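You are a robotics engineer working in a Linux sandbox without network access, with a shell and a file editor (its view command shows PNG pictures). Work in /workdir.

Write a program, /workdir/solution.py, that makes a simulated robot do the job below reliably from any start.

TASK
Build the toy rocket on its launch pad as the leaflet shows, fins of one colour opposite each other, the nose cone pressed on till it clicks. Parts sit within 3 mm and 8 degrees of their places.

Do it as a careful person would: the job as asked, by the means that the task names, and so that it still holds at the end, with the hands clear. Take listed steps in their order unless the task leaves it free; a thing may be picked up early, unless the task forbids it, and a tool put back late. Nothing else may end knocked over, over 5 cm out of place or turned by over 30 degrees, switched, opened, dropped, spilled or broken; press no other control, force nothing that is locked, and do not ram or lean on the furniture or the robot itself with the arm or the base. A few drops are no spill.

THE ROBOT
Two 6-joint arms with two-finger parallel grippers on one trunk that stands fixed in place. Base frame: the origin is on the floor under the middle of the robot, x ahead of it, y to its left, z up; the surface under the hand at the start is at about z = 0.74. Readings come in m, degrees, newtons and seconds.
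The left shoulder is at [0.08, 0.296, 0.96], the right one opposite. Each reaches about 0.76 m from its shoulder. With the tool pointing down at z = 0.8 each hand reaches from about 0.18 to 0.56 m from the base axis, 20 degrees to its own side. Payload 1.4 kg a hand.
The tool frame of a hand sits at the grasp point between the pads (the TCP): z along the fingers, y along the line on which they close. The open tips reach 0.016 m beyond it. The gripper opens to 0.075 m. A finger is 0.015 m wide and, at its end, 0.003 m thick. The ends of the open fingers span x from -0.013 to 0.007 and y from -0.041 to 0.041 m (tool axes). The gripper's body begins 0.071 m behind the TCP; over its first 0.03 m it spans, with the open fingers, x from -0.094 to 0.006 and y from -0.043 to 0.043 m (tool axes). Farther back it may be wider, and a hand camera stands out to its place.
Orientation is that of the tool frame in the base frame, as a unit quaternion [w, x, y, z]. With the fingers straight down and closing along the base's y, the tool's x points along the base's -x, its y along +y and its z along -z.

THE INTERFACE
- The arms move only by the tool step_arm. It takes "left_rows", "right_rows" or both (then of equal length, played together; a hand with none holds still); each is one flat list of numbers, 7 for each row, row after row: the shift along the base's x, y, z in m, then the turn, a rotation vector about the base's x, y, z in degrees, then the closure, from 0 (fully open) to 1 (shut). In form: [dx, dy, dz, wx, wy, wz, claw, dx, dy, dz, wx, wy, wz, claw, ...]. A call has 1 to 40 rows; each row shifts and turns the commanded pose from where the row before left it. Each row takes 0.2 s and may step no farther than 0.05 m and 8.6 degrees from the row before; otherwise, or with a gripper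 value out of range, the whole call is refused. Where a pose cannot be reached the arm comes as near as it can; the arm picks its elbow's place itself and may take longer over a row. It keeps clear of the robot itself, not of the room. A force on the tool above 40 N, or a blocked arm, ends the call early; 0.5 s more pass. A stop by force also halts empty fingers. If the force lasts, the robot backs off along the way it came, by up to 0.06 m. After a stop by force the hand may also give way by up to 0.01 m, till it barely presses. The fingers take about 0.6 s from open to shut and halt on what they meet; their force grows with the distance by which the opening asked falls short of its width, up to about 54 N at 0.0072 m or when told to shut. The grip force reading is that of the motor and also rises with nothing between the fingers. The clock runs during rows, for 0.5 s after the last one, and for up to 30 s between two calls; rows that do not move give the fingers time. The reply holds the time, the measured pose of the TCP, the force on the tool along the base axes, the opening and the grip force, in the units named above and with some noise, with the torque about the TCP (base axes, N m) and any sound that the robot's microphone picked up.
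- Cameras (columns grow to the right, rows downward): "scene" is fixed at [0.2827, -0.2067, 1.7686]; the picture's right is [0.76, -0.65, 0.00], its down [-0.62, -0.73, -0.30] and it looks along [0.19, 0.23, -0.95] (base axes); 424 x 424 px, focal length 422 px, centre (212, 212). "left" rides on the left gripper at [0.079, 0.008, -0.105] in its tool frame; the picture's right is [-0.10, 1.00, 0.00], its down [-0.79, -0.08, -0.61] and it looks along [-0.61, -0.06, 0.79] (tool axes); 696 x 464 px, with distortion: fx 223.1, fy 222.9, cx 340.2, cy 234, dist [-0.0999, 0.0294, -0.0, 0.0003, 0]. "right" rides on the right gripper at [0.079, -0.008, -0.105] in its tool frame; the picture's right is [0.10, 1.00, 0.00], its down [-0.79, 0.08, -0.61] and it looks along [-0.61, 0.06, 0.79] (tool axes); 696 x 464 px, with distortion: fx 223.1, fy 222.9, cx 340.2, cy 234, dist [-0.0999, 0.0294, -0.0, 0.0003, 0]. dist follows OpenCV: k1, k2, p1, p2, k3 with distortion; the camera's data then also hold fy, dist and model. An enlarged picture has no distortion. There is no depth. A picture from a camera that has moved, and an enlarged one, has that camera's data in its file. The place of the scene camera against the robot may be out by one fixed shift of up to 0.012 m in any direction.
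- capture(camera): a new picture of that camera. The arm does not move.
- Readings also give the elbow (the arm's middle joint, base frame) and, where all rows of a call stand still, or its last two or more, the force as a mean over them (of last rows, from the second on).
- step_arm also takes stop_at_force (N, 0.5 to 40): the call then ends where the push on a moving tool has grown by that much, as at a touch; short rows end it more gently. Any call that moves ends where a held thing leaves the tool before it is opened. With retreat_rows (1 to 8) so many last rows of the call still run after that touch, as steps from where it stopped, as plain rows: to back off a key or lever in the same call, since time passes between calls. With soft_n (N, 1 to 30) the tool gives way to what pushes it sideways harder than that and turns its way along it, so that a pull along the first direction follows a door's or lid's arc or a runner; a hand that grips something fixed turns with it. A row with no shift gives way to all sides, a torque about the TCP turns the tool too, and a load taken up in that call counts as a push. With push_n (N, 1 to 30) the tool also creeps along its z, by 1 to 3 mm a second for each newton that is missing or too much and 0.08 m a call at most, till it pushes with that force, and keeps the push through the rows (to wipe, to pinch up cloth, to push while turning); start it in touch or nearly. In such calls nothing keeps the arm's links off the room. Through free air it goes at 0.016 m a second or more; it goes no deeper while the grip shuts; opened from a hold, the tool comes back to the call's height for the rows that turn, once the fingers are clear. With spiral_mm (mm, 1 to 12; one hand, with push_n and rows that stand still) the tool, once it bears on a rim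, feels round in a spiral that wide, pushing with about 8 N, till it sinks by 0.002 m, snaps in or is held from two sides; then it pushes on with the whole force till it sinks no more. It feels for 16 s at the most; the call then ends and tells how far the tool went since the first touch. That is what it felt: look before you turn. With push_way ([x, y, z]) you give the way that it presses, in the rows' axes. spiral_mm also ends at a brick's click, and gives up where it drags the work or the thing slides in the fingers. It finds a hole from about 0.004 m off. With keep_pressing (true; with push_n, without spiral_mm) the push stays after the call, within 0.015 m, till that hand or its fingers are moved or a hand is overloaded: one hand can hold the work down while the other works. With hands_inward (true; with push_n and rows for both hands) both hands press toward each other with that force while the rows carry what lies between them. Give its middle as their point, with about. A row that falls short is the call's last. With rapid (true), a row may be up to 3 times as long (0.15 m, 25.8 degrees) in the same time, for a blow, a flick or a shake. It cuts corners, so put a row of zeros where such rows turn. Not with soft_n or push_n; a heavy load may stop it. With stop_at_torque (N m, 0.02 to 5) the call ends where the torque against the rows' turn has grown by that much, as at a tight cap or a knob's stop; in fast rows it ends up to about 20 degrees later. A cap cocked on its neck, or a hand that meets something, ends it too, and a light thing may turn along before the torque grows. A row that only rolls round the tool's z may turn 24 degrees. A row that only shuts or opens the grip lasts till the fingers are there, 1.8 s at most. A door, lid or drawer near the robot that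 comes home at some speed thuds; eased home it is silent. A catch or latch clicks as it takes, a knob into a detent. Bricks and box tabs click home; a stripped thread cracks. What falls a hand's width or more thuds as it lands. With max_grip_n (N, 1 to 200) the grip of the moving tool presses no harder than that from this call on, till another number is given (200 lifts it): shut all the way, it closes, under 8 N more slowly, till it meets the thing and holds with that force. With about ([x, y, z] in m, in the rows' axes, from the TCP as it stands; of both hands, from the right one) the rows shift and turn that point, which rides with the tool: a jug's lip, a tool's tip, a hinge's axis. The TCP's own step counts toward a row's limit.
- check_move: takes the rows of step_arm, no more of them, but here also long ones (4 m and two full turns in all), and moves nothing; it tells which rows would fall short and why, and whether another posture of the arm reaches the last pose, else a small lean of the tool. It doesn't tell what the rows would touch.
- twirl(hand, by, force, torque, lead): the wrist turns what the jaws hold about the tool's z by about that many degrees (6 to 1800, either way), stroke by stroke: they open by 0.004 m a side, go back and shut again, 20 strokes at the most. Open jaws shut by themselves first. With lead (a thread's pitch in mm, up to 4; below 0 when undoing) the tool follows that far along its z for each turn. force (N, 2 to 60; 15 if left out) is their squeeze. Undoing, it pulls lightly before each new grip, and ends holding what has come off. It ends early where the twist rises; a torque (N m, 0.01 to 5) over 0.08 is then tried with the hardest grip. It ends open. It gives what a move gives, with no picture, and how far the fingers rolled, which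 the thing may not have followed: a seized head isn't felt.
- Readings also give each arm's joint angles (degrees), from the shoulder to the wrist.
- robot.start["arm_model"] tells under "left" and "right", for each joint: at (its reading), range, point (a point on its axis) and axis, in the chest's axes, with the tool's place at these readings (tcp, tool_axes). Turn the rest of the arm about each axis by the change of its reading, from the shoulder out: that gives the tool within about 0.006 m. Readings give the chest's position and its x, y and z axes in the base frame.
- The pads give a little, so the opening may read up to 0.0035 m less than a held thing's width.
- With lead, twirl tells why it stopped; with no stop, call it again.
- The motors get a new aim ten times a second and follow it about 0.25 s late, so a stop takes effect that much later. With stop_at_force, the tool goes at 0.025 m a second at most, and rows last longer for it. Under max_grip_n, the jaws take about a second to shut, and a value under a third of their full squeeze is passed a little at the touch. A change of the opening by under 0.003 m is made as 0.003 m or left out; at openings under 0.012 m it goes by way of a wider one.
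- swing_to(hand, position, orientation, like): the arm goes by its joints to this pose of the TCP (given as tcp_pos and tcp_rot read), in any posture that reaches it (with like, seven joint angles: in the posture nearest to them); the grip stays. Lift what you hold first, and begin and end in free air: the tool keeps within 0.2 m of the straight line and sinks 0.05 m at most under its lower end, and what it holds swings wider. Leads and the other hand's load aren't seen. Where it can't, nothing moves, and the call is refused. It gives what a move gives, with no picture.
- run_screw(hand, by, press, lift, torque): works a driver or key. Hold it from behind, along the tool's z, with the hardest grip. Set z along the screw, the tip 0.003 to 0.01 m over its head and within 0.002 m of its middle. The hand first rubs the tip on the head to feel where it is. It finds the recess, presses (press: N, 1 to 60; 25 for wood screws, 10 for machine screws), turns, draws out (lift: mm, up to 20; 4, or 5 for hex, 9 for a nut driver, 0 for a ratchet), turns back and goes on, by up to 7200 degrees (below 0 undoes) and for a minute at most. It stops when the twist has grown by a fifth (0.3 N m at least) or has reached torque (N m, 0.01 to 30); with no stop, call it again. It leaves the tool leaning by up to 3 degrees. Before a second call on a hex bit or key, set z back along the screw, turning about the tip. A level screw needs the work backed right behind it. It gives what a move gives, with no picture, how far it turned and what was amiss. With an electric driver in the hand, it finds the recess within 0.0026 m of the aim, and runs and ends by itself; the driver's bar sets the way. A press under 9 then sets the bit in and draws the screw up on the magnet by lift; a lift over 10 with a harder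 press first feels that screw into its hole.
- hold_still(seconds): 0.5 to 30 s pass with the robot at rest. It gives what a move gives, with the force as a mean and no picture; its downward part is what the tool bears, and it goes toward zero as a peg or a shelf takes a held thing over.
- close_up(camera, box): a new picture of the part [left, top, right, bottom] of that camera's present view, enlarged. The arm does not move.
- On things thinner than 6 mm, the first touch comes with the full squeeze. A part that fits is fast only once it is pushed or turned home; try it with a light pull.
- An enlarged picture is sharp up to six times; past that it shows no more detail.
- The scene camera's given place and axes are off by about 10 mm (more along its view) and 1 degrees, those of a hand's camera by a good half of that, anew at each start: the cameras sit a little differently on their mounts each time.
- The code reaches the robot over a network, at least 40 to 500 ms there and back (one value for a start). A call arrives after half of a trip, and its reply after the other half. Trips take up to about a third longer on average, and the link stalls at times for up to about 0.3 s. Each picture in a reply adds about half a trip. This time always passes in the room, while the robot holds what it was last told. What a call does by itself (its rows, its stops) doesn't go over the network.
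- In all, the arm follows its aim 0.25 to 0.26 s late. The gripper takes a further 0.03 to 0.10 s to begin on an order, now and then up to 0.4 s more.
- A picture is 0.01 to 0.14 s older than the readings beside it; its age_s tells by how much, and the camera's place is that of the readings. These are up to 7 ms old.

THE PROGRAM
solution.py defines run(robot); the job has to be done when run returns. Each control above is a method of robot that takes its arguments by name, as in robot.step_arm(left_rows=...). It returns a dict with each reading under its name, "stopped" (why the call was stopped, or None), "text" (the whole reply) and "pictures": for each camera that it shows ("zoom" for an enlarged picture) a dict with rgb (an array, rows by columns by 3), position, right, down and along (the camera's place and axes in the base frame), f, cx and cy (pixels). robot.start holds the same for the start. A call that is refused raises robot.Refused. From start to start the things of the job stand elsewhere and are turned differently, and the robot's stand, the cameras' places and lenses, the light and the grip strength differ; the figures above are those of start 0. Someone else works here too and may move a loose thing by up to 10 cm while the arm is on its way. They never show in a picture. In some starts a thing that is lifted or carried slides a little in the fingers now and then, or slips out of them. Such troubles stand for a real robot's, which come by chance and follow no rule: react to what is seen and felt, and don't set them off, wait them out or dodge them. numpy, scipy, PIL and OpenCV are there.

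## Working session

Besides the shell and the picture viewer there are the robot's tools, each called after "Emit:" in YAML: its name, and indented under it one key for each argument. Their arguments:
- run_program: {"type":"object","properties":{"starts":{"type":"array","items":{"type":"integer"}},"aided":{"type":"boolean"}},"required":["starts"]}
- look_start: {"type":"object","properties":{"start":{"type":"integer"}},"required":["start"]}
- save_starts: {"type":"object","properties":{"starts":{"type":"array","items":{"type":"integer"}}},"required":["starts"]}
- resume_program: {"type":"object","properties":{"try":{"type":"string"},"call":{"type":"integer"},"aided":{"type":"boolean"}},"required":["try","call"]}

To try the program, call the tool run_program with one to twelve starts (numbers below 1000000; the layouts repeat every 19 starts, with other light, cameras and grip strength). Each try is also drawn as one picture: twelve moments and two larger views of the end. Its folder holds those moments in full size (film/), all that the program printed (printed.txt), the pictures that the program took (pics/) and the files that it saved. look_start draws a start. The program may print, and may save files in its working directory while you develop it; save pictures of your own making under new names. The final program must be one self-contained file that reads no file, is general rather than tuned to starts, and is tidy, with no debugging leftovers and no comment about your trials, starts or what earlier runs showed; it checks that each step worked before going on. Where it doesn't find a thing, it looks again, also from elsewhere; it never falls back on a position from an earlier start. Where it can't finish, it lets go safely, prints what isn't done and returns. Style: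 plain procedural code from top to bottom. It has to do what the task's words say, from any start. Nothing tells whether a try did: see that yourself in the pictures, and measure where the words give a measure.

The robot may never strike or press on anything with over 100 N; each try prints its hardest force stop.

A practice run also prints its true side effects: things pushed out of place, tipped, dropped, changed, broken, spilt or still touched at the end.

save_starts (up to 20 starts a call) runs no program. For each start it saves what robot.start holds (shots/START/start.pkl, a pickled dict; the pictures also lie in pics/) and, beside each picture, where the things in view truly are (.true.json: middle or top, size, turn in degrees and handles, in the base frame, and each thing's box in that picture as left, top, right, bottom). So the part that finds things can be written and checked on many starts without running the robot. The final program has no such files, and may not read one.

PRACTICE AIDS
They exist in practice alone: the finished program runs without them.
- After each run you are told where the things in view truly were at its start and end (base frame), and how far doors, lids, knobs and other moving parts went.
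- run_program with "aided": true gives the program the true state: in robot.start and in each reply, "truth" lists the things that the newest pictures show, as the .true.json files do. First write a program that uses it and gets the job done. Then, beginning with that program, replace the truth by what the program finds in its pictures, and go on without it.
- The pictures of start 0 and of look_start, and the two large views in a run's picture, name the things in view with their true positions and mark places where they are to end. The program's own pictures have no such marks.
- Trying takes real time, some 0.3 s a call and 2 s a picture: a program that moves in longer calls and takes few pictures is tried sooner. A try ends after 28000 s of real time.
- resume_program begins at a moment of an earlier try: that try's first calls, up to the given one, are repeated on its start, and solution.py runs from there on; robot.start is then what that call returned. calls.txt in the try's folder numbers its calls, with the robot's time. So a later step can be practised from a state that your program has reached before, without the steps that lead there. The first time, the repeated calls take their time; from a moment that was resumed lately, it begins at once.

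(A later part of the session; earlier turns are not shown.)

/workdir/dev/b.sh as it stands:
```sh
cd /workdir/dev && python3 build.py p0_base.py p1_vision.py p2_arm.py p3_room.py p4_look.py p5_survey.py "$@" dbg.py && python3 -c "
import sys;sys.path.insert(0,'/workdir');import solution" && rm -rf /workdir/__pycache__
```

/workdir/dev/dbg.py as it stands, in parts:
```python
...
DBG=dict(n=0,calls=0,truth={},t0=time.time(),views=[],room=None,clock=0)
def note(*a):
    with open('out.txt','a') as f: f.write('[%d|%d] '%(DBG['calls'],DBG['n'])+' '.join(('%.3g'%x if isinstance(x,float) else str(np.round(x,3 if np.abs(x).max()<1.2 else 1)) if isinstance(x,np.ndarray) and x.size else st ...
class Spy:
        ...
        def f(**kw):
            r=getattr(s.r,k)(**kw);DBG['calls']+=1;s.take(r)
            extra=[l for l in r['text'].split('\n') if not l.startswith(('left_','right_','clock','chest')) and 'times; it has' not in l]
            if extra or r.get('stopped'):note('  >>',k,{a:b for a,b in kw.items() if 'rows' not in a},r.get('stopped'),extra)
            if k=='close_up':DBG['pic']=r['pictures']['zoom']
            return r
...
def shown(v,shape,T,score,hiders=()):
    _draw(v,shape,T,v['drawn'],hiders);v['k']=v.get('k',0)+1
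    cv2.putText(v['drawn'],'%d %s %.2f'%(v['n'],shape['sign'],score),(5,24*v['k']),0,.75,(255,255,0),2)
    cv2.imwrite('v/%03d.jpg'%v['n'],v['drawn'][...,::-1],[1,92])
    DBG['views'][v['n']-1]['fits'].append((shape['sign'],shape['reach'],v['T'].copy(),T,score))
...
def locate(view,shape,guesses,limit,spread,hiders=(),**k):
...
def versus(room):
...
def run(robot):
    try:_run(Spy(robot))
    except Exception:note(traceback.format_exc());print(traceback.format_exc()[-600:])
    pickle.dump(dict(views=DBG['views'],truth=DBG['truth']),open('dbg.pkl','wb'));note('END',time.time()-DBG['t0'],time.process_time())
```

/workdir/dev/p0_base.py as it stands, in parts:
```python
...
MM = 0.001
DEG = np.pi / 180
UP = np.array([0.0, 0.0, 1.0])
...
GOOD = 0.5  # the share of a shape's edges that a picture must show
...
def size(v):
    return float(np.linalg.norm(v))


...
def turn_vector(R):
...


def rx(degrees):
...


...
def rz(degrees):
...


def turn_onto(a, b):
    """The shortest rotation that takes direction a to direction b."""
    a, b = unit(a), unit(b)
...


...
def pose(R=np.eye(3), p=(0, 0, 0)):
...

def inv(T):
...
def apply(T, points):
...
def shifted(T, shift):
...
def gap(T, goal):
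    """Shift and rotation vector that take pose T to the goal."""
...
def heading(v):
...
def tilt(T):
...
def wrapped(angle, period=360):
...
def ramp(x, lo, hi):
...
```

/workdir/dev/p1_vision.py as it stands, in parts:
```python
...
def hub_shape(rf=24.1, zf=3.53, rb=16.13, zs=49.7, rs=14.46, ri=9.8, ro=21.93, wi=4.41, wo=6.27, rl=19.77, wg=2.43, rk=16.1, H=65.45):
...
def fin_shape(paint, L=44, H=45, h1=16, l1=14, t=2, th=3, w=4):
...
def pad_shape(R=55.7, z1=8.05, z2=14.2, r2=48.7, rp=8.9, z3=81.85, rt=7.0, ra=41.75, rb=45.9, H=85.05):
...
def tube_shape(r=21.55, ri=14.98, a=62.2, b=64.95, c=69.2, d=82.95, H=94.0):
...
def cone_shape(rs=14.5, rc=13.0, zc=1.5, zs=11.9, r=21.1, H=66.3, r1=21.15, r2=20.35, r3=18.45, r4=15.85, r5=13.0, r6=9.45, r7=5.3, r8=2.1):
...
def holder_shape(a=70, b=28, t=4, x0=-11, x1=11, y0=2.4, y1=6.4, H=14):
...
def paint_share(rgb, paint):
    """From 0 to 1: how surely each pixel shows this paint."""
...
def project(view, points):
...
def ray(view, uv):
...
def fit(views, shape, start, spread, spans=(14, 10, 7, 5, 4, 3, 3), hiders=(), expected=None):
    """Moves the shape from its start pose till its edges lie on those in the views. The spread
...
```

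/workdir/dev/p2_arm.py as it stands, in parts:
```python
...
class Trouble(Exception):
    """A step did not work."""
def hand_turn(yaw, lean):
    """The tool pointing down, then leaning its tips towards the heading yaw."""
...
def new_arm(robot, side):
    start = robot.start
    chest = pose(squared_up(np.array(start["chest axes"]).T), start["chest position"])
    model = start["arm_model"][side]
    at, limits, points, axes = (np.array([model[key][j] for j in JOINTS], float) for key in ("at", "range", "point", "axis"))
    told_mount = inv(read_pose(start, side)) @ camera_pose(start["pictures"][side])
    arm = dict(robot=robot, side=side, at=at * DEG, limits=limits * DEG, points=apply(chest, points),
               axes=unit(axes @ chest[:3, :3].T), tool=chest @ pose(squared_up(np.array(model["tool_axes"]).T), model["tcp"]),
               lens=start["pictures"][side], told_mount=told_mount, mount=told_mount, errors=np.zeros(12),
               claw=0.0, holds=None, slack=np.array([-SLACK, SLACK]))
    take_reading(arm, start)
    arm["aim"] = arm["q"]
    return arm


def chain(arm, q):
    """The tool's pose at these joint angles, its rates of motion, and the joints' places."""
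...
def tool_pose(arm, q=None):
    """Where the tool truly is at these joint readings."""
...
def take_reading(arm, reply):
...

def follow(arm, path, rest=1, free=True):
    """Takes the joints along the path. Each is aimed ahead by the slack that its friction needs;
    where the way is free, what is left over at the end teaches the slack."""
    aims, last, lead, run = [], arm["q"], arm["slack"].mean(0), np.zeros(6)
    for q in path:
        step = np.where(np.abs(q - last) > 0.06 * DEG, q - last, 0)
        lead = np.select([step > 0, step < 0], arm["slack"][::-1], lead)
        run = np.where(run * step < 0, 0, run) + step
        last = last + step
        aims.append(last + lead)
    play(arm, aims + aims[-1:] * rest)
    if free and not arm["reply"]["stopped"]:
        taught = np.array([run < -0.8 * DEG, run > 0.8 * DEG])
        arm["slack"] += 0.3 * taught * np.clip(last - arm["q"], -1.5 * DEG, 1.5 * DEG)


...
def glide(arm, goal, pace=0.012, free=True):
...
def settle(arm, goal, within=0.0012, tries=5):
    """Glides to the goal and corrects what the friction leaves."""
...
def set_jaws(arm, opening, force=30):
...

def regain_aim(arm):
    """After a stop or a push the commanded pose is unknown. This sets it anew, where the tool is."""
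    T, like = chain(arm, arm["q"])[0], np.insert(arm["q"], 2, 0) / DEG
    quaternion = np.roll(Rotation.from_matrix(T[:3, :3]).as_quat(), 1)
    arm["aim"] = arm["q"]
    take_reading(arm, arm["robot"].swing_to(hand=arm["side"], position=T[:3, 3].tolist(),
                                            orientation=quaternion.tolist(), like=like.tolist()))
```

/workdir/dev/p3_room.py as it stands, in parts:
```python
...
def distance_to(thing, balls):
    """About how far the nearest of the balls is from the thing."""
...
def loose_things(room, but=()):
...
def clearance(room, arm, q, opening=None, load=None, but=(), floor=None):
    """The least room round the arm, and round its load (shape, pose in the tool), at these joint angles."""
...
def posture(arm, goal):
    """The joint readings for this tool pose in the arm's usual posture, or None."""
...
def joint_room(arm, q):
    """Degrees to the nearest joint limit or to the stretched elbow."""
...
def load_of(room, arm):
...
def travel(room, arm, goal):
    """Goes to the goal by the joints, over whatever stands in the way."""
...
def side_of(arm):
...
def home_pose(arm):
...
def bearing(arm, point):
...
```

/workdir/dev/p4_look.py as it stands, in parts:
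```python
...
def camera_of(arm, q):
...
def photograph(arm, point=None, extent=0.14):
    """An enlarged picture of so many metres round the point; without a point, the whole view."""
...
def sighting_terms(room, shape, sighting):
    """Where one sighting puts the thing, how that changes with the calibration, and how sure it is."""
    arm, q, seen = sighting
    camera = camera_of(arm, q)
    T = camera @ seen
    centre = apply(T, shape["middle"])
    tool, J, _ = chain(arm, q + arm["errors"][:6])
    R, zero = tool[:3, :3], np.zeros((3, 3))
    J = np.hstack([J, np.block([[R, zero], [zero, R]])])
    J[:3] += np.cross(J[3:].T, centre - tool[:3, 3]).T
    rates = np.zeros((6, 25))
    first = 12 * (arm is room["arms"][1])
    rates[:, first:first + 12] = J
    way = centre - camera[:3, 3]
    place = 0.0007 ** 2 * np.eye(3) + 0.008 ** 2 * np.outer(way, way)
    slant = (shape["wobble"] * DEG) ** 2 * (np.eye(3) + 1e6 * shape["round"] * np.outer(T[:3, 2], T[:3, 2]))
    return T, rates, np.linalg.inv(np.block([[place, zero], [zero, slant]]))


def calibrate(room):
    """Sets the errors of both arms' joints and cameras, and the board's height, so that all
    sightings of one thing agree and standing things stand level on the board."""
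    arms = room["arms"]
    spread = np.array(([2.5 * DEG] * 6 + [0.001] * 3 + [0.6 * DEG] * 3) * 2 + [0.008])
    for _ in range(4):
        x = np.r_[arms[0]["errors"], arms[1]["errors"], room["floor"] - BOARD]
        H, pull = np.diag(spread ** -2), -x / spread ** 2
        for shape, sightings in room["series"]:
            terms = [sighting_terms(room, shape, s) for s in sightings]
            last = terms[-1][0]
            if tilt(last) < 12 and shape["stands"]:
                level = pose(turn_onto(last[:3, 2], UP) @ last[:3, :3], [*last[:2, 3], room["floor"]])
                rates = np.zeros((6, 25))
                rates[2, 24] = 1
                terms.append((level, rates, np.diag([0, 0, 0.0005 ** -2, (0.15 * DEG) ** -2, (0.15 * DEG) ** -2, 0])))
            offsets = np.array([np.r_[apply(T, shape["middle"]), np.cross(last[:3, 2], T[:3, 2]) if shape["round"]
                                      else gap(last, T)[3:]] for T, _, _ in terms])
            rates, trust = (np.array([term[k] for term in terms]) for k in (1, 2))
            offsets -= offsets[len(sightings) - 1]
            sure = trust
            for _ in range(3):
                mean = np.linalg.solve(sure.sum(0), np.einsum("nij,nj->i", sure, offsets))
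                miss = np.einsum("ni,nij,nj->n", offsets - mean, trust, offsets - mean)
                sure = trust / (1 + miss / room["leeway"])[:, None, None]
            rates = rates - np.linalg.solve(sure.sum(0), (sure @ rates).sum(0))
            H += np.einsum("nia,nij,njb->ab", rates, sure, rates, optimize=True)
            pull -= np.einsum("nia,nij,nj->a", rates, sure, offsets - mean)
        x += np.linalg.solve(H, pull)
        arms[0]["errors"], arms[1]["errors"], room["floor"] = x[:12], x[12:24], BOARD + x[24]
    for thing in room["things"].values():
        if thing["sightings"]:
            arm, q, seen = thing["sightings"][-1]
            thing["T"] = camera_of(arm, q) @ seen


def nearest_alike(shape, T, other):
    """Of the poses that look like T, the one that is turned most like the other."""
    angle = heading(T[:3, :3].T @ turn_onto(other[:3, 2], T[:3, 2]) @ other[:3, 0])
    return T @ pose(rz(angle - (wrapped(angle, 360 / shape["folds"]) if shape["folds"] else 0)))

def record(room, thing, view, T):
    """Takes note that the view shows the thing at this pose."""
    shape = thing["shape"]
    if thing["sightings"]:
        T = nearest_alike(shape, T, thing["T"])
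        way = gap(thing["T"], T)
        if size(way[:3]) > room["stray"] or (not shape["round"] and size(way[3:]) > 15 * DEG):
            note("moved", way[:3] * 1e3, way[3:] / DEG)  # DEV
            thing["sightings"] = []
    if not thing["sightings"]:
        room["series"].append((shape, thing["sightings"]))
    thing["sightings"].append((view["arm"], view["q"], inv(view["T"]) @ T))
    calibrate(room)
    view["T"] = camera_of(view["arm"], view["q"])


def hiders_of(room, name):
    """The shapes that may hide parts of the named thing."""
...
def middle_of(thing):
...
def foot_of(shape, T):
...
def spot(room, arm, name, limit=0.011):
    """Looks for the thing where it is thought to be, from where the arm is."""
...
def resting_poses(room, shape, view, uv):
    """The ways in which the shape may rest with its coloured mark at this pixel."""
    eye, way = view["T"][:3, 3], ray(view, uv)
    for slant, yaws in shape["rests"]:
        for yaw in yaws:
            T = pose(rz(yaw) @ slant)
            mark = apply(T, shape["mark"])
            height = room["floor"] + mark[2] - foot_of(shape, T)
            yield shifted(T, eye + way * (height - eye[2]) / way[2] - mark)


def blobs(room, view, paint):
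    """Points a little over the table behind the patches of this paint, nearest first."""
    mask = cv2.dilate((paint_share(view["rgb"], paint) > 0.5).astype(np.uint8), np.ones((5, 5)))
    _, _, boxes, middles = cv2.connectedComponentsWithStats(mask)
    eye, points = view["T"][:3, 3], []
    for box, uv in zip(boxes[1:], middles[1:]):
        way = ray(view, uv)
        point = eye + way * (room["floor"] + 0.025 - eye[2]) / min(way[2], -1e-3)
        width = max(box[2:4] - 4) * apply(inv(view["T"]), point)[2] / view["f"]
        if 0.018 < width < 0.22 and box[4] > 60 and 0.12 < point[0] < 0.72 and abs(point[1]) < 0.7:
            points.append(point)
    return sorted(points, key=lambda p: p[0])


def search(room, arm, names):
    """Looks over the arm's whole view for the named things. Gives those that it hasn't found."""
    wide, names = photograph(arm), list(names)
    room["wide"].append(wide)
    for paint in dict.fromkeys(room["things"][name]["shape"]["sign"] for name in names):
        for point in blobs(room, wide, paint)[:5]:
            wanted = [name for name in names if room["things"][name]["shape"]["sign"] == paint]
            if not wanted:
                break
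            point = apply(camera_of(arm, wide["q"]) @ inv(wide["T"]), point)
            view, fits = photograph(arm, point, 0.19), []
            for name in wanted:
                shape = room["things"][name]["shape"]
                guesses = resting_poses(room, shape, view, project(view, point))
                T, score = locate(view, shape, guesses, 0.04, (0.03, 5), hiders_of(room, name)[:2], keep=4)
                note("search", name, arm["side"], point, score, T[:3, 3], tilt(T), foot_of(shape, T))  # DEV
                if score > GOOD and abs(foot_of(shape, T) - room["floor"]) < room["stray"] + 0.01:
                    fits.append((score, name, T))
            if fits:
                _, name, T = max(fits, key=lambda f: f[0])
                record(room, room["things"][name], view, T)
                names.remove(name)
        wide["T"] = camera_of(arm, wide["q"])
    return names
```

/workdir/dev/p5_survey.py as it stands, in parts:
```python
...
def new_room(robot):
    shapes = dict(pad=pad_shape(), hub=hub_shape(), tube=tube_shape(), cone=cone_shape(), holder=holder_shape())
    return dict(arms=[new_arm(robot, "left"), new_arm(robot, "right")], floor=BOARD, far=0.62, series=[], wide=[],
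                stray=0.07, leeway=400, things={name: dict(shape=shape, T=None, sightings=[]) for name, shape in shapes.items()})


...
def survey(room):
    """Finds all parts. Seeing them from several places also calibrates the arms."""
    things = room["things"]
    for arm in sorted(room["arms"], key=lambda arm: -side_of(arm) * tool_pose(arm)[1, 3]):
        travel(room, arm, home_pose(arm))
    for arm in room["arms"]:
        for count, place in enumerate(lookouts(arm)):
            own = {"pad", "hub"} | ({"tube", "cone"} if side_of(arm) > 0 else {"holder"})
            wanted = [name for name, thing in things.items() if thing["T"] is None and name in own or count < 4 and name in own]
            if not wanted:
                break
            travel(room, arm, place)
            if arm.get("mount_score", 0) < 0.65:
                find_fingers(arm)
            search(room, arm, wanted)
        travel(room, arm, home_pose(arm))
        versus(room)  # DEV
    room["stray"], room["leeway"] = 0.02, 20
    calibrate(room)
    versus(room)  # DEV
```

```bash
cd /workdir/dev && python3 - <<'E'
s=open('p4_look.py').read()
a=s.index('def blobs(')
s=s[:a]+'''def blobs(room, view, paint):
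    """The middle pixels of the patches of this paint that may be parts on the table, nearest first."""
    mask = cv2.dilate((paint_share(view["rgb"], paint) > 0.5).astype(np.uint8), np.ones((5, 5)))
    _, _, boxes, middles = cv2.connectedComponentsWithStats(mask)
    patches = []
    for box, uv in zip(boxes[1:], middles[1:]):
        point = on_level(view, uv, room["floor"] + 0.025)
        width = max(box[2:4] - 4) * apply(inv(view["T"]), point)[2] / view["f"]
        if 0.018 < width < 0.22 and box[4] > 60 and 0.17 < point[0] < 0.72 and abs(point[1]) < 0.65:
            patches.append((point[0], uv))
    return [uv for _, uv in sorted(patches, key=lambda patch: patch[0])]


def on_level(view, uv, height):
    eye, way = view["T"][:3, 3], ray(view, uv)
    return eye + way * (height - eye[2]) / min(way[2], -1e-3)


def covers(view, thing, uv):
    outline_ = cv2.convexHull(project(view, apply(thing["T"], thing["shape"]["skin"])).astype(np.float32))
    return cv2.pointPolygonTest(outline_, (float(uv[0]), float(uv[1])), True) > -4


def search(room, arm, names):
    """Looks over the arm's whole view for the named things. Gives those that it hasn't found."""
    wide, things, missing = photograph(arm), room["things"], list(names)
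    room["wide"].append(wide)
    for paint in dict.fromkeys(things[name]["shape"]["sign"] for name in names):
        patches, zooms = blobs(room, wide, paint), 0
        while patches and zooms < 4:
            wanted = [name for name in missing if things[name]["shape"]["sign"] == paint]
            if not wanted:
                break
            wide["T"] = camera_of(arm, wide["q"])
            known = {name: thing for name, thing in things.items() if thing["T"] is not None}
            uv = patches.pop(np.argmin([sum(covers(wide, thing, uv) * (-1 if name in wanted else 1)
                                            for name, thing in known.items()) for uv in patches]))
            if any(covers(wide, known[name], uv) for name in names if name not in missing):
                continue
            point = on_level(wide, uv, room["floor"] + 0.025)
            view, fits = photograph(arm, point, 0.035 + 2.2 * max(things[name]["shape"]["reach"] for name in wanted)), []
            zooms += 1
            for name in wanted:
                shape = things[name]["shape"]
                guesses = resting_poses(room, shape, view, project(view, point))
                T, score = locate(view, shape, guesses, 0.04, (0.03, 5), hiders_of(room, name)[:2], keep=4)
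                note("search", name, arm["side"], point, score, T[:3, 3], tilt(T), foot_of(shape, T))  # DEV
                if score > GOOD and abs(foot_of(shape, T) - room["floor"]) < room["stray"] + 0.01:
                    fits.append((score, name, T))
            if fits:
                _, name, T = max(fits, key=lambda f: f[0])
                record(room, things[name], view, T)
                missing.remove(name)
    return missing


def viewing_pose(arm, point, yaw, lean, distance, above=22):
    """The tool's pose from which its camera sees the point, so many degrees above the picture's middle."""
    R = hand_turn(yaw, lean)
    way = R @ arm["mount"][:3, :3] @ rx(above) @ UP
    return pose(R, point - distance * way - R @ arm["mount"][:3, 3])


def look_from(room, arm, point, yaw, lean, distance):
    """Takes the camera to look at the point, from as near to this heading, lean and distance as it can."""
    options = [(abs(dy) / 15 + abs(dl) / 10 + dd / 0.03, viewing_pose(arm, point, yaw + dy, lean + dl, distance + dd))
               for dy in (0, -12, 12, -25, 25, -45, 45) for dl in (0, -8, 8, -16, 16, -28) for dd in (0, 0.02, 0.04, 0.07, 0.11)]
    for cost, T in sorted(options, key=lambda option: option[0]):
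        q = posture(arm, T)
        if q is not None and clearance(room, arm, q, load=load_of(room, arm)) > 0.02:
            note("look from", arm["side"], cost)  # DEV
            return travel(room, arm, T)
    raise Trouble("no place to look from")
'''
s=s.replace("0.008 ** 2 * np.outer(way, way)","0.01 ** 2 * np.outer(way, way)").replace("[0.001] * 3","[0.0005] * 3")
s=s.replace('''    eye, way = view["T"][:3, 3], ray(view, uv)
    for slant, yaws''','''    for slant, yaws''').replace('''            height = room["floor"] + mark[2] - foot_of(shape, T)
            yield shifted(T, eye + way * (height - eye[2]) / way[2] - mark)''','''            yield shifted(T, on_level(view, uv, room["floor"] + mark[2] - foot_of(shape, T)) - mark)''')
open('p4_look.py','w').write(s)

s=open('p2_arm.py').read()
s=s.replace('''SLACK = ''','''STIFFNESS = np.array([80, 80, 80, 10, 10, 10.0])  # N m per radian
SLACK = ''')
s=s.replace("claw=0.0, holds=None,","claw=0.0, holds=None, lift=0.0,")
s=s.replace("        aims.append(last + lead)\n","        aims.append(last + lead + pushing(arm, last, UP * arm[\"lift\"]))\n")
s=s.replace('''def follow(''','''def pushing(arm, q, force, point=None):
    """How far the joints have to be aimed ahead to press with this force at the point."""
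    T, J, _ = chain(arm, q + arm["errors"][:6])
    lever = np.zeros(3) if point is None else point - T[:3, 3]
    return J.T @ np.r_[force, np.cross(lever, force)] / STIFFNESS


def follow(''')
s=s.replace('''def regain_aim(''','''def relax(arm):
    """Takes all strain off the joints."""
    play(arm, [arm["q"] + arm["slack"].mean(0) + pushing(arm, arm["q"], UP * arm["lift"])])


def regain_aim(''')
open('p2_arm.py','w').write(s)

s=open('p5_survey.py').read()
s=s.replace("dict(pad=pad_shape(), hub=hub_shape(), tube=tube_shape(), cone=cone_shape(), holder=holder_shape())","dict(hub=hub_shape(), holder=holder_shape(), pad=pad_shape(), tube=tube_shape(), cone=cone_shape())")
s=s.replace('''            own = {"pad", "hub"} | ({"tube", "cone"} if side_of(arm) > 0 else {"holder"})
            wanted = [name for name, thing in things.items() if thing["T"] is None and name in own or count < 4 and name in own]
''','''            own = ["hub", "holder", "pad"] + ["tube", "cone"] * (arm["side"] == "left")
            wanted = [name for name, thing in things.items() if thing["T"] is None and (name in own) or count < 3 and name in own]
''')
s=s.replace('''        versus(room)  # DEV
    room["stray"]''','''    room["stray"]''')
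s=s.replace('''    calibrate(room)
    versus(room)  # DEV
''','''    calibrate(room)
    room["board"] = board_outline(room)
    room["far"] = 0.02 + max(room["board"][:, 0].max(), *(apply(t["T"], t["shape"]["skin"])[:, 0].max() for t in loose_things(room)))
    versus(room)  # DEV
    note("board", room["board"].min(0), room["board"].max(0))  # DEV


def board_outline(room):
    """The corners of the green board."""
    grid = np.stack(np.meshgrid(np.arange(0.1, 0.75, 0.004), np.arange(-0.6, 0.6, 0.004), [room["floor"]]), -1)[:, :, 0]
    votes = 0
    for view in room["wide"]:
        view["T"] = camera_of(view["arm"], view["q"])
        uv = project(view, grid).astype(np.float32)
        votes = votes + cv2.remap(paint_share(view["rgb"], "green").astype(np.float32), uv[..., 0], uv[..., 1], cv2.INTER_LINEAR)
    green = cv2.morphologyEx((votes > 1.2).astype(np.uint8), cv2.MORPH_OPEN, np.ones((5, 5)))
    _, labels, boxes, _ = cv2.connectedComponentsWithStats(green)
    points = grid[labels == 1 + boxes[1:, 4].argmax()][:, :2]
    return cv2.boxPoints(cv2.minAreaRect(points.astype(np.float32)))


def find_fins(room):
    """Looks which fin stands how in each place of the holder."""
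    arm, holder = room["arms"][1], room["things"]["holder"]
    shapes = {paint: fin_shape(paint) for paint in ("yellow", "blue")}
    look_from(room, arm, middle_of(holder) + 0.015 * UP, 45, 10, 0.22)
    view = photograph(arm, middle_of(holder) + 0.015 * UP, 0.15)
    T, score = locate(view, holder["shape"], [holder["T"]], 0.02, (0.01, 2))
    note("holder", score)  # DEV
    slots = [[T @ pose(p=[0, y * MM, 4 * MM]) @ pose(rz(yaw)) @ pose(p=[-22 * MM, 0, 0]) for yaw in (0, 180)] for y in (54, 18, -18, -54)]
    for k, slot in enumerate(slots):
        hiders = [(holder["shape"], T)] + [(shapes["blue"], other[1]) for other in slots if other is not slot]
        fits = [(*locate(view, shape, slot, 0.008, (0.004, 2), hiders), paint) for paint, shape in shapes.items()]
        place, score, paint = max(fits, key=lambda f: f[1])
        note("fin", k, paint, [f[1] for f in fits], (inv(T) @ place)[:3, 3] * 1e3, turn_vector((inv(T) @ place)[:3, :3]) / DEG)  # DEV
        if score > GOOD:
            count = 1 + sum(name.startswith(paint) for name in room["things"])
            room["things"]["%s fin %d" % (paint, count)] = dict(shape=shapes[paint], T=place, sightings=[])
    holder["T"], holder["sightings"] = T, []
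''')
open('p5_survey.py','w').write(s)
s=open('dbg.py').read()
s=s.replace("NAMES={","""_play=play
def play(arm,aims,**k):
    r=_play(arm,aims,**k);h=arm['side']
    DBG.setdefault('plays',[]).append(dict(call=DBG['calls'],side=h,aim=arm['aim'].copy(),q=arm['q'].copy(),w=np.r_[r.get(h+'_mean force',r[h+'_ft_force']),r[h+'_wrist_torque']],J=chain(arm,arm['q'])[1],holds=arm['holds'],clock=r['clock']))
    return r
NAMES={""").replace("truth=DBG['truth'])","truth=DBG['truth'],plays=DBG.get('plays'))")
open('dbg.py','w').write(s)
E
cat > p6_grip.py <<'E'
from p5_survey import *


# ---------------------------------------------------------------- taking and putting down

def backed(T, distance):
    return T @ pose(p=[0, 0, -distance])


def strain(room, arm, goal, opening, name, load=None, but=()):
    """How unfit a pose is: infinite if out of reach, and growing as the room round the arm gets tight."""
    q = posture(arm, goal)
    if q is None:
        return np.inf
    floor = foot_of(room["things"][name]["shape"], room["things"][name]["T"]) if load is None else room["floor"]
    free = clearance(room, arm, q, opening, load, [name, *but], min(floor, room["floor"]) - 0.01)
    return 2 * ramp(joint_room(arm, q), 15, 3) + max(0, 0.02 - free) / 0.005 + 20 * (free < 0.003)


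def plan_grip(room, name, grips, opening, targets=lambda arm, grip: [None], but=()):
    """Of the grips (cost, arm, tool in the thing's axes), the best one for both taking the thing and
    bringing it to one of its targets."""
    thing, best = room["things"][name], (np.inf,)
    for cost, arm, grip in sorted(grips, key=lambda g: g[0]):
        for back in (0, 0.025, 0.06):
            if cost < best[0]:
                cost += strain(room, arm, backed(thing["T"] @ grip, back), opening, name, but=but) / (1 + (back > 0))
        for extra, target in targets(arm, grip) if cost < best[0] else ():
            if cost + extra < best[0]:
                total = cost + extra + (0 if target is None else sum(
                    strain(room, arm, shifted(target @ grip, up * UP), opening, name, but=["pad", "hub", "tube"][:3 * (name != "pad")]) / 2
                    for up in (0, 0.025)))
                best = min(best, (total, arm, grip, target), key=lambda b: b[0])
    note("plan", name, best[0], *([best[1]["side"], (thing["T"] @ best[2])[:3, 2]] if len(best) > 1 else []))  # DEV
    return best


def other_arm(room, arm):
    return next(other for other in room["arms"] if other is not arm)


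def go_home(room, arm):
    if size(gap(tool_pose(arm), home_pose(arm))[:3]) > 0.03:
        travel(room, arm, home_pose(arm))


def close_on(room, arm, name, grip, opening, force=30):
    """Brings the open fingers round the thing and shuts them."""
    thing = room["things"][name]
    go_home(room, other_arm(room, arm))
    set_jaws(arm, opening)
    travel(room, arm, backed(thing["T"] @ grip, 0.06))
    for back in (0.022, 0):
        before = thing["T"]
        if not spot(room, arm, name):
            raise Trouble("the %s is not where it was" % name)
        thing["T"] = nearest_alike(thing["shape"], thing["T"], before)
        settle(arm, backed(thing["T"] @ grip, back), 0.002 if back else 0.0012)
    note("at grip", name, gap(tool_pose(arm), thing["T"] @ grip)[:3] * 1e3)  # DEV
    relax(arm)
    set_jaws(arm, 0, force)
    note("width", arm["width"] * 1e3, arm["reply"][arm["side"] + "_finger_force"])  # DEV
    arm["holds"], arm["grip"], thing["sightings"] = name, inv(tool_pose(arm)) @ thing["T"], []


def see_held(room, arm, limit=0.008):
    """Looks how the held thing sits in the fingers."""
    thing, tool = room["things"][arm["holds"]], tool_pose(arm)
    thing["T"] = tool @ arm["grip"]
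    view = photograph(arm, middle_of(thing), 2.2 * (thing["shape"]["reach"] + limit))
    T, score = locate(view, thing["shape"], [thing["T"]], limit, (limit, 4), hiders_of(room, arm["holds"]))
    T = nearest_alike(thing["shape"], T, thing["T"])
    note("held", arm["holds"], score, gap(thing["T"], T) / [MM, MM, MM, DEG, DEG, DEG])  # DEV
    if score > 0.4:
        thing["T"], arm["grip"] = T, inv(tool_pose(arm)) @ T
    return score > 0.4


def carry_to(arm, T):
    return T @ inv(arm["grip"])


def let_go(room, arm, opening):
    name, thing = arm["holds"], room["things"][arm["holds"]]
    arm["lift"] = 0.0
    relax(arm)
    thing["T"], arm["holds"] = tool_pose(arm) @ arm["grip"], None
    set_jaws(arm, opening)
    glide(arm, backed(tool_pose(arm), 0.05), free=False)


def upright(point, yaw=0):
    return pose(rz(yaw), point)


def top_grips(room, name, height, leans, offset=(0, 0, 0)):
    """Grips across a round, standing thing from above."""
    T = room["things"][name]["T"]
    level = turn_onto(T[:3, 2], UP) @ T[:3, :3]
    return [(abs(aside) / 30 + abs(lean - leans[0]) / 20, arm,
             pose(level.T @ hand_turn(bearing(arm, T[:3, 3]) + aside, lean), [0, 0, height]) @ pose(p=offset))
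            for arm in room["arms"] for aside in (0, -20, 20, -40, 40, -65, 65, -90, 90) for lean in leans]


def spun_targets(point, step=15, first=0):
    """For a thing that may stand at this point in several turns: those that suit the arm best."""
    def targets(arm, grip):
        options = []
        for yaw in np.arange(first, first + 360, step):
            R = rz(yaw) @ grip[:3, :3]
            aside = wrapped(heading(R[:, 1]) - 90 - bearing(arm, point))
            options.append((abs(aside) / 40, upright(point, yaw)))
        return sorted(options, key=lambda option: option[0])[:max(2, 240 // step)]
    return targets


def free_place(room, name, radius, near, wish=0.05):
    """A place on the board for the named thing, near the given one and clear of the others."""
    best, others = (np.inf,), loose_things(room, [name])
    for x in np.arange(0.28, 0.5, 0.01):
        for y in np.arange(-0.2, 0.3, 0.01):
            cost = size(np.array([x, y]) - near)
            if cost < best[0]:
                ball = np.array([[x, y, room["floor"] + z, radius] for z in (0.002, 0.02, 0.04)])
                gaps = np.array([distance_to(thing, ball) for thing in others])
                inside = cv2.pointPolygonTest(room["board"], (x, y), True) - radius
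                cost += 1.5 * np.sum((wish - gaps).clip(0)) + 10 * np.sum((0.015 - gaps).clip(0)) + 5 * max(0, 0.003 - inside)
                best = min(best, (cost, x, y))
    note("free place", name, np.array(best))  # DEV
    return np.array([best[1], best[2], room["floor"]])


def move_pad(room):
    pad = room["things"]["pad"]
    site = free_place(room, "pad", 0.056, (0.39, 0.04))
    _, arm, grip, target = plan_grip(room, "pad", top_grips(room, "pad", 0.062, (30, 20, 40, 50)), 0.05, spun_targets(site))
    close_on(room, arm, "pad", grip, 0.05, 200)
    arm["lift"] = 3.5
    glide(arm, shifted(tool_pose(arm), [0, 0, 0.03]), free=False)
    see_held(room, arm)
    travel(room, arm, carry_to(arm, shifted(target, 0.025 * UP)))
    see_held(room, arm)
    note("over site", gap(tool_pose(arm) @ arm["grip"], target) / [MM, MM, MM, DEG, DEG, DEG])  # DEV
    glide(arm, carry_to(arm, shifted(target, -0.004 * UP)), 0.005, free=False)
    note("on site", gap(tool_pose(arm) @ arm["grip"], target) / [MM, MM, MM, DEG, DEG, DEG])  # DEV
    let_go(room, arm, 0.05)
    spot(room, arm, "pad")
E
cat > p7_fit.py <<'E'
from p6_grip import *


# ---------------------------------------------------------------- fitting one part to another

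def sight_joint(room, arm, base, joint, extent, helper=None):
    """Sees the held part and the part that it goes on in the same pictures, so that their offset is exact."""
    thing, seat, views = room["things"][arm["holds"]], room["things"][base], []
    thing["T"] = tool_pose(arm) @ arm["grip"]
    guess = inv(seat["T"]) @ thing["T"]
    for eye in filter(None, (helper, arm)):
        view = photograph(eye, apply(seat["T"], joint), extent)
        T, score = locate(view, seat["shape"], [seat["T"]], 0.006, (0.004, 1), hiders_of(room, base))
        note("  seat", base, eye["side"], score, gap(seat["T"], nearest_alike(seat["shape"], T, seat["T"])) / [MM, MM, MM, DEG, DEG, DEG])  # DEV
        if score > 0.4:
            record(room, seat, view, T)
            views.append((view, inv(seat["T"]) @ view["T"]))
    for view, relative in views:
        view["T"] = seat["T"] @ relative
    views = [view for view, _ in views]
    T, score = fit(views, thing["shape"], tool_pose(arm) @ arm["grip"], (0.003, 1.5), hiders=hiders_of(room, arm["holds"]))
    for view in views: shown(view, thing["shape"], T, score, hiders_of(room, arm["holds"]))  # DEV
    T = nearest_alike(thing["shape"], T, thing["T"])
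    note("  part", score, gap(tool_pose(arm) @ arm["grip"], T) / [MM, MM, MM, DEG, DEG, DEG])  # DEV
    thing["T"], arm["grip"] = T, inv(tool_pose(arm)) @ T


def slot_way(room):
    return bearing(room["arms"][1], room["things"]["pad"]["T"][:3, 3]) + 180


def mount_hub(room):
    hub, pad = room["things"]["hub"], room["things"]["pad"]
    grips = [(abs(wrapped(heading(hub["T"][:3, 0]) + yaw - bearing(arm, hub["T"][:3, 3]))) / 50 + abs(lean - 25) / 20, arm,
              pose(hand_turn(yaw, lean), [0, 0, 0.04])) for arm in room["arms"] for yaw in (0, 90, 180, 270) for lean in (25, 15, 35, 5)]
    top = apply(pad["T"], [0, 0, 0.085])
    _, arm, grip, target = plan_grip(room, "hub", grips, 0.07, spun_targets(top, 90, slot_way(room)))
    close_on(room, arm, "hub", grip, 0.07)
    glide(arm, shifted(tool_pose(arm), [0, 0, 0.04]), free=False)
    see_held(room, arm)
    yaw = heading(target[:3, 0])
    travel(room, arm, carry_to(arm, shifted(target, 0.02 * UP)))
    sight_joint(room, arm, "pad", [0, 0, 0.07], 0.19)
    top = apply(pad["T"], [0, 0, 0.085])
    settle(arm, carry_to(arm, upright(top + 0.004 * UP, yaw)), 0.001)
    for depth in (0.01, 0.03, 0.072):
        goal = upright(top - depth * UP, yaw)
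        glide(arm, carry_to(arm, goal), 0.005, free=False)
        note("hub down", depth, gap(tool_pose(arm) @ arm["grip"], goal) / [MM, MM, MM, DEG, DEG, DEG], arm["reply"][arm["side"] + "_ft_force"])  # DEV
    let_go(room, arm, 0.07)
    spot(room, arm, "hub")
    note("hub on pad", (inv(pad["T"]) @ hub["T"])[:3, 3] * 1e3)  # DEV


def facing_slot(room):
    """A fin's pose, fully home in the slot that faces the right arm."""
    T = room["things"]["hub"]["T"]
    T = nearest_alike(room["things"]["hub"]["shape"], T, pose(rz(slot_way(room))))
    return T @ pose(p=[0.01643, 0, 0.00353])


def bring_fin(room, name):
    helper, arm = room["arms"]
    close_on(room, arm, name, pose(hand_turn(180, 35), [0.024, 0, 0.03]), 0.022)
    glide(arm, shifted(tool_pose(arm), [0, 0, 0.03]), 0.006, free=False)
    see_held(room, arm)
    travel(room, arm, carry_to(arm, facing_slot(room) @ pose(p=[0, 0, 0.046 + 0.012])))
    set_jaws(helper, 0.02)
    look_from(room, helper, apply(facing_slot(room), [0, 0, 0.046]), slot_way(room) + 90, 45, 0.24)
    sight_joint(room, arm, "hub", inv(room["things"]["hub"]["T"])[:3] @ facing_slot(room) @ [0, 0, 0.046, 1], 0.11, helper)
E
cat > x3.py <<'E'
def off(room,arm):
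    g=inv(facing_slot(room))@tool_pose(arm)@arm['grip']
    return np.r_[g[:3,3]*1e3-[0,0,46.2],turn_vector(g[:3,:3])/DEG].round(2)
def run(robot):
    room=new_room(robot);survey(room);move_pad(room);mount_hub(room);find_fins(room);versus(room)
    helper,arm=room['arms']
    bring_fin(room,'yellow fin 1');note('off',off(room,arm))
    J=lambda:sight_joint(room, arm, "hub", inv(room["things"]["hub"]["T"])[:3] @ facing_slot(room) @ [0, 0, 0.046, 1], 0.11, helper)
    for k in range(2):
        settle(arm,carry_to(arm,facing_slot(room) @ pose(p=[0, 0, 0.046 + 0.004])),0.0008);note('off',off(room,arm));J();note('seen',off(room,arm))
    r=robot.step_arm(right_rows=[0,0,0,0,0,0,1.0]*3,push_n=10,spiral_mm=3,push_way=[0,0,-1]);take_reading(arm,r);note('off',off(room,arm),r['clock'],r['right_ft_force'])
    arm['aim']=arm['q'];photograph(helper,tool_pose(arm)[:3,3],.14);photograph(arm,tool_pose(arm)[:3,3],.14);versus(room)
E
sh b.sh p6_grip.py p7_fit.py x3.py
```

```text
(no output)
```

Emit:
run_program:
  starts: [0,2,9]
  aided: true

```text
start 0: the program ran to its end; ended at 201 s after 141 calls; force stops 0; side effects: rk fin0 is still touched; picture: runs/010_start0/film.png
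truly, at the start (base frame, m): launch pad middle [0.506, 0.139, 0.791], turned -101.0 degrees; fin hub middle [0.334, 0.049, 0.782], turned 176.0 degrees; yellow rocket fin middle [0.432, -0.074, 0.775], turned 178.0 degrees; blue rocket fin middle [0.431, -0.11, 0.775], turned 178.0 degrees; yellow rocket fin middle [0.43, -0.146, 0.775], turned 178.0 degrees; blue rocket fin middle [0.428, -0.182, 0.775], turned 178.0 degrees; rocket body tube middle [0.505, 0.363, 0.796], turned -22.0 degrees; nose cone middle [0.331, 0.306, 0.769], turned -128.0 degrees; green project board middle [0.426, 0.062, 0.744], turned -92.0 degrees; fin holder middle [0.429, -0.128, 0.756], turned -92.0 degrees
truly, at the end (base frame, m): launch pad middle [0.461, 0.055, 0.791], turned -117.0 degrees; fin hub middle [0.462, 0.055, 0.796], turned -139.0 degrees; yellow rocket fin middle [0.432, 0.033, 0.835], turned -139.0 degrees; blue rocket fin middle [0.431, -0.109, 0.775], turned 178.0 degrees; yellow rocket fin middle [0.43, -0.145, 0.775], turned 178.0 degrees; blue rocket fin middle [0.428, -0.181, 0.775], turned 178.0 degrees; rocket body tube middle [0.505, 0.364, 0.796], turned -22.0 degrees; nose cone middle [0.335, 0.303, 0.769], turned -82.0 degrees; green project board middle [0.426, 0.062, 0.744], turned -92.0 degrees; fin holder middle [0.429, -0.127, 0.756], turned -92.0 degrees; rocket leaflet middle [0.772, -0.054, 0.873], turned -73.0 degrees

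start 2: the program ran to its end; ended at 194 s after 130 calls; force stops 0; side effects: rk fin0 is still touched; picture: runs/010_start2/film.png
truly, at the start (base frame, m): launch pad middle [0.535, -0.082, 0.79], turned 103.0 degrees; fin hub middle [0.355, 0.069, 0.782], turned -153.0 degrees; yellow rocket fin middle [0.382, -0.179, 0.775], turned 179.0 degrees; blue rocket fin middle [0.382, -0.215, 0.775], turned 179.0 degrees; yellow rocket fin middle [0.381, -0.251, 0.775], turned 179.0 degrees; blue rocket fin middle [0.38, -0.287, 0.775], turned 179.0 degrees; rocket body tube middle [0.393, 0.152, 0.796], turned 149.0 degrees; nose cone middle [0.494, 0.232, 0.769], turned -176.0 degrees; fin holder middle [0.379, -0.233, 0.756], turned -91.0 degrees; green project board middle [0.373, -0.043, 0.744], turned -91.0 degrees
truly, at the end (base frame, m): launch pad middle [0.443, -0.03, 0.791], turned 119.0 degrees; fin hub middle [0.444, -0.029, 0.796], turned -144.0 degrees; yellow rocket fin middle [0.413, -0.051, 0.834], turned -145.0 degrees; blue rocket fin middle [0.382, -0.213, 0.775], turned 179.0 degrees; yellow rocket fin middle [0.381, -0.249, 0.775], turned 179.0 degrees; blue rocket fin middle [0.381, -0.285, 0.775], turned 179.0 degrees; rocket body tube middle [0.393, 0.152, 0.796], turned 149.0 degrees; nose cone middle [0.494, 0.227, 0.769], turned -129.0 degrees; green project board middle [0.373, -0.042, 0.744], turned -91.0 degrees; fin holder middle [0.38, -0.231, 0.756], turned -91.0 degrees; rocket leaflet middle [0.763, -0.117, 0.873], turned -74.0 degrees

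start 9: the program ran to its end; ended at 233 s after 137 calls; force stops 0; side effects: rk fin0 is still touched; picture: runs/010_start9/film.png
truly, at the start (base frame, m): launch pad middle [0.488, 0.15, 0.791], turned 74.0 degrees; fin hub middle [0.273, 0.14, 0.782], turned 32.0 degrees; yellow rocket fin middle [0.359, -0.047, 0.775], turned 180.0 degrees; blue rocket fin middle [0.359, -0.083, 0.775], turned 180.0 degrees; yellow rocket fin middle [0.359, -0.119, 0.775], turned 180.0 degrees; blue rocket fin middle [0.359, -0.155, 0.775], turned 180.0 degrees; rocket body tube middle [0.413, 0.491, 0.761], turned -3.0 degrees; nose cone middle [0.382, 0.233, 0.769], turned -55.0 degrees; fin holder middle [0.357, -0.101, 0.756], turned -90.0 degrees; green project board middle [0.347, 0.089, 0.744], turned -90.0 degrees
truly, at the end (base frame, m): launch pad middle [0.411, 0.077, 0.791], turned 60.0 degrees; fin hub middle [0.411, 0.078, 0.796], turned 93.0 degrees; yellow rocket fin middle [0.387, 0.049, 0.834], turned -132.0 degrees; blue rocket fin middle [0.359, -0.082, 0.775], turned -180.0 degrees; yellow rocket fin middle [0.359, -0.118, 0.775], turned -180.0 degrees; blue rocket fin middle [0.359, -0.154, 0.775], turned -180.0 degrees; rocket body tube middle [0.413, 0.491, 0.761], turned -3.0 degrees; nose cone middle [0.382, 0.233, 0.769], turned -55.0 degrees; green project board middle [0.347, 0.09, 0.744], turned -90.0 degrees; fin holder middle [0.357, -0.1, 0.756], turned -90.0 degrees; rocket leaflet middle [0.731, 0.107, 0.873], turned -86.0 degrees
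```

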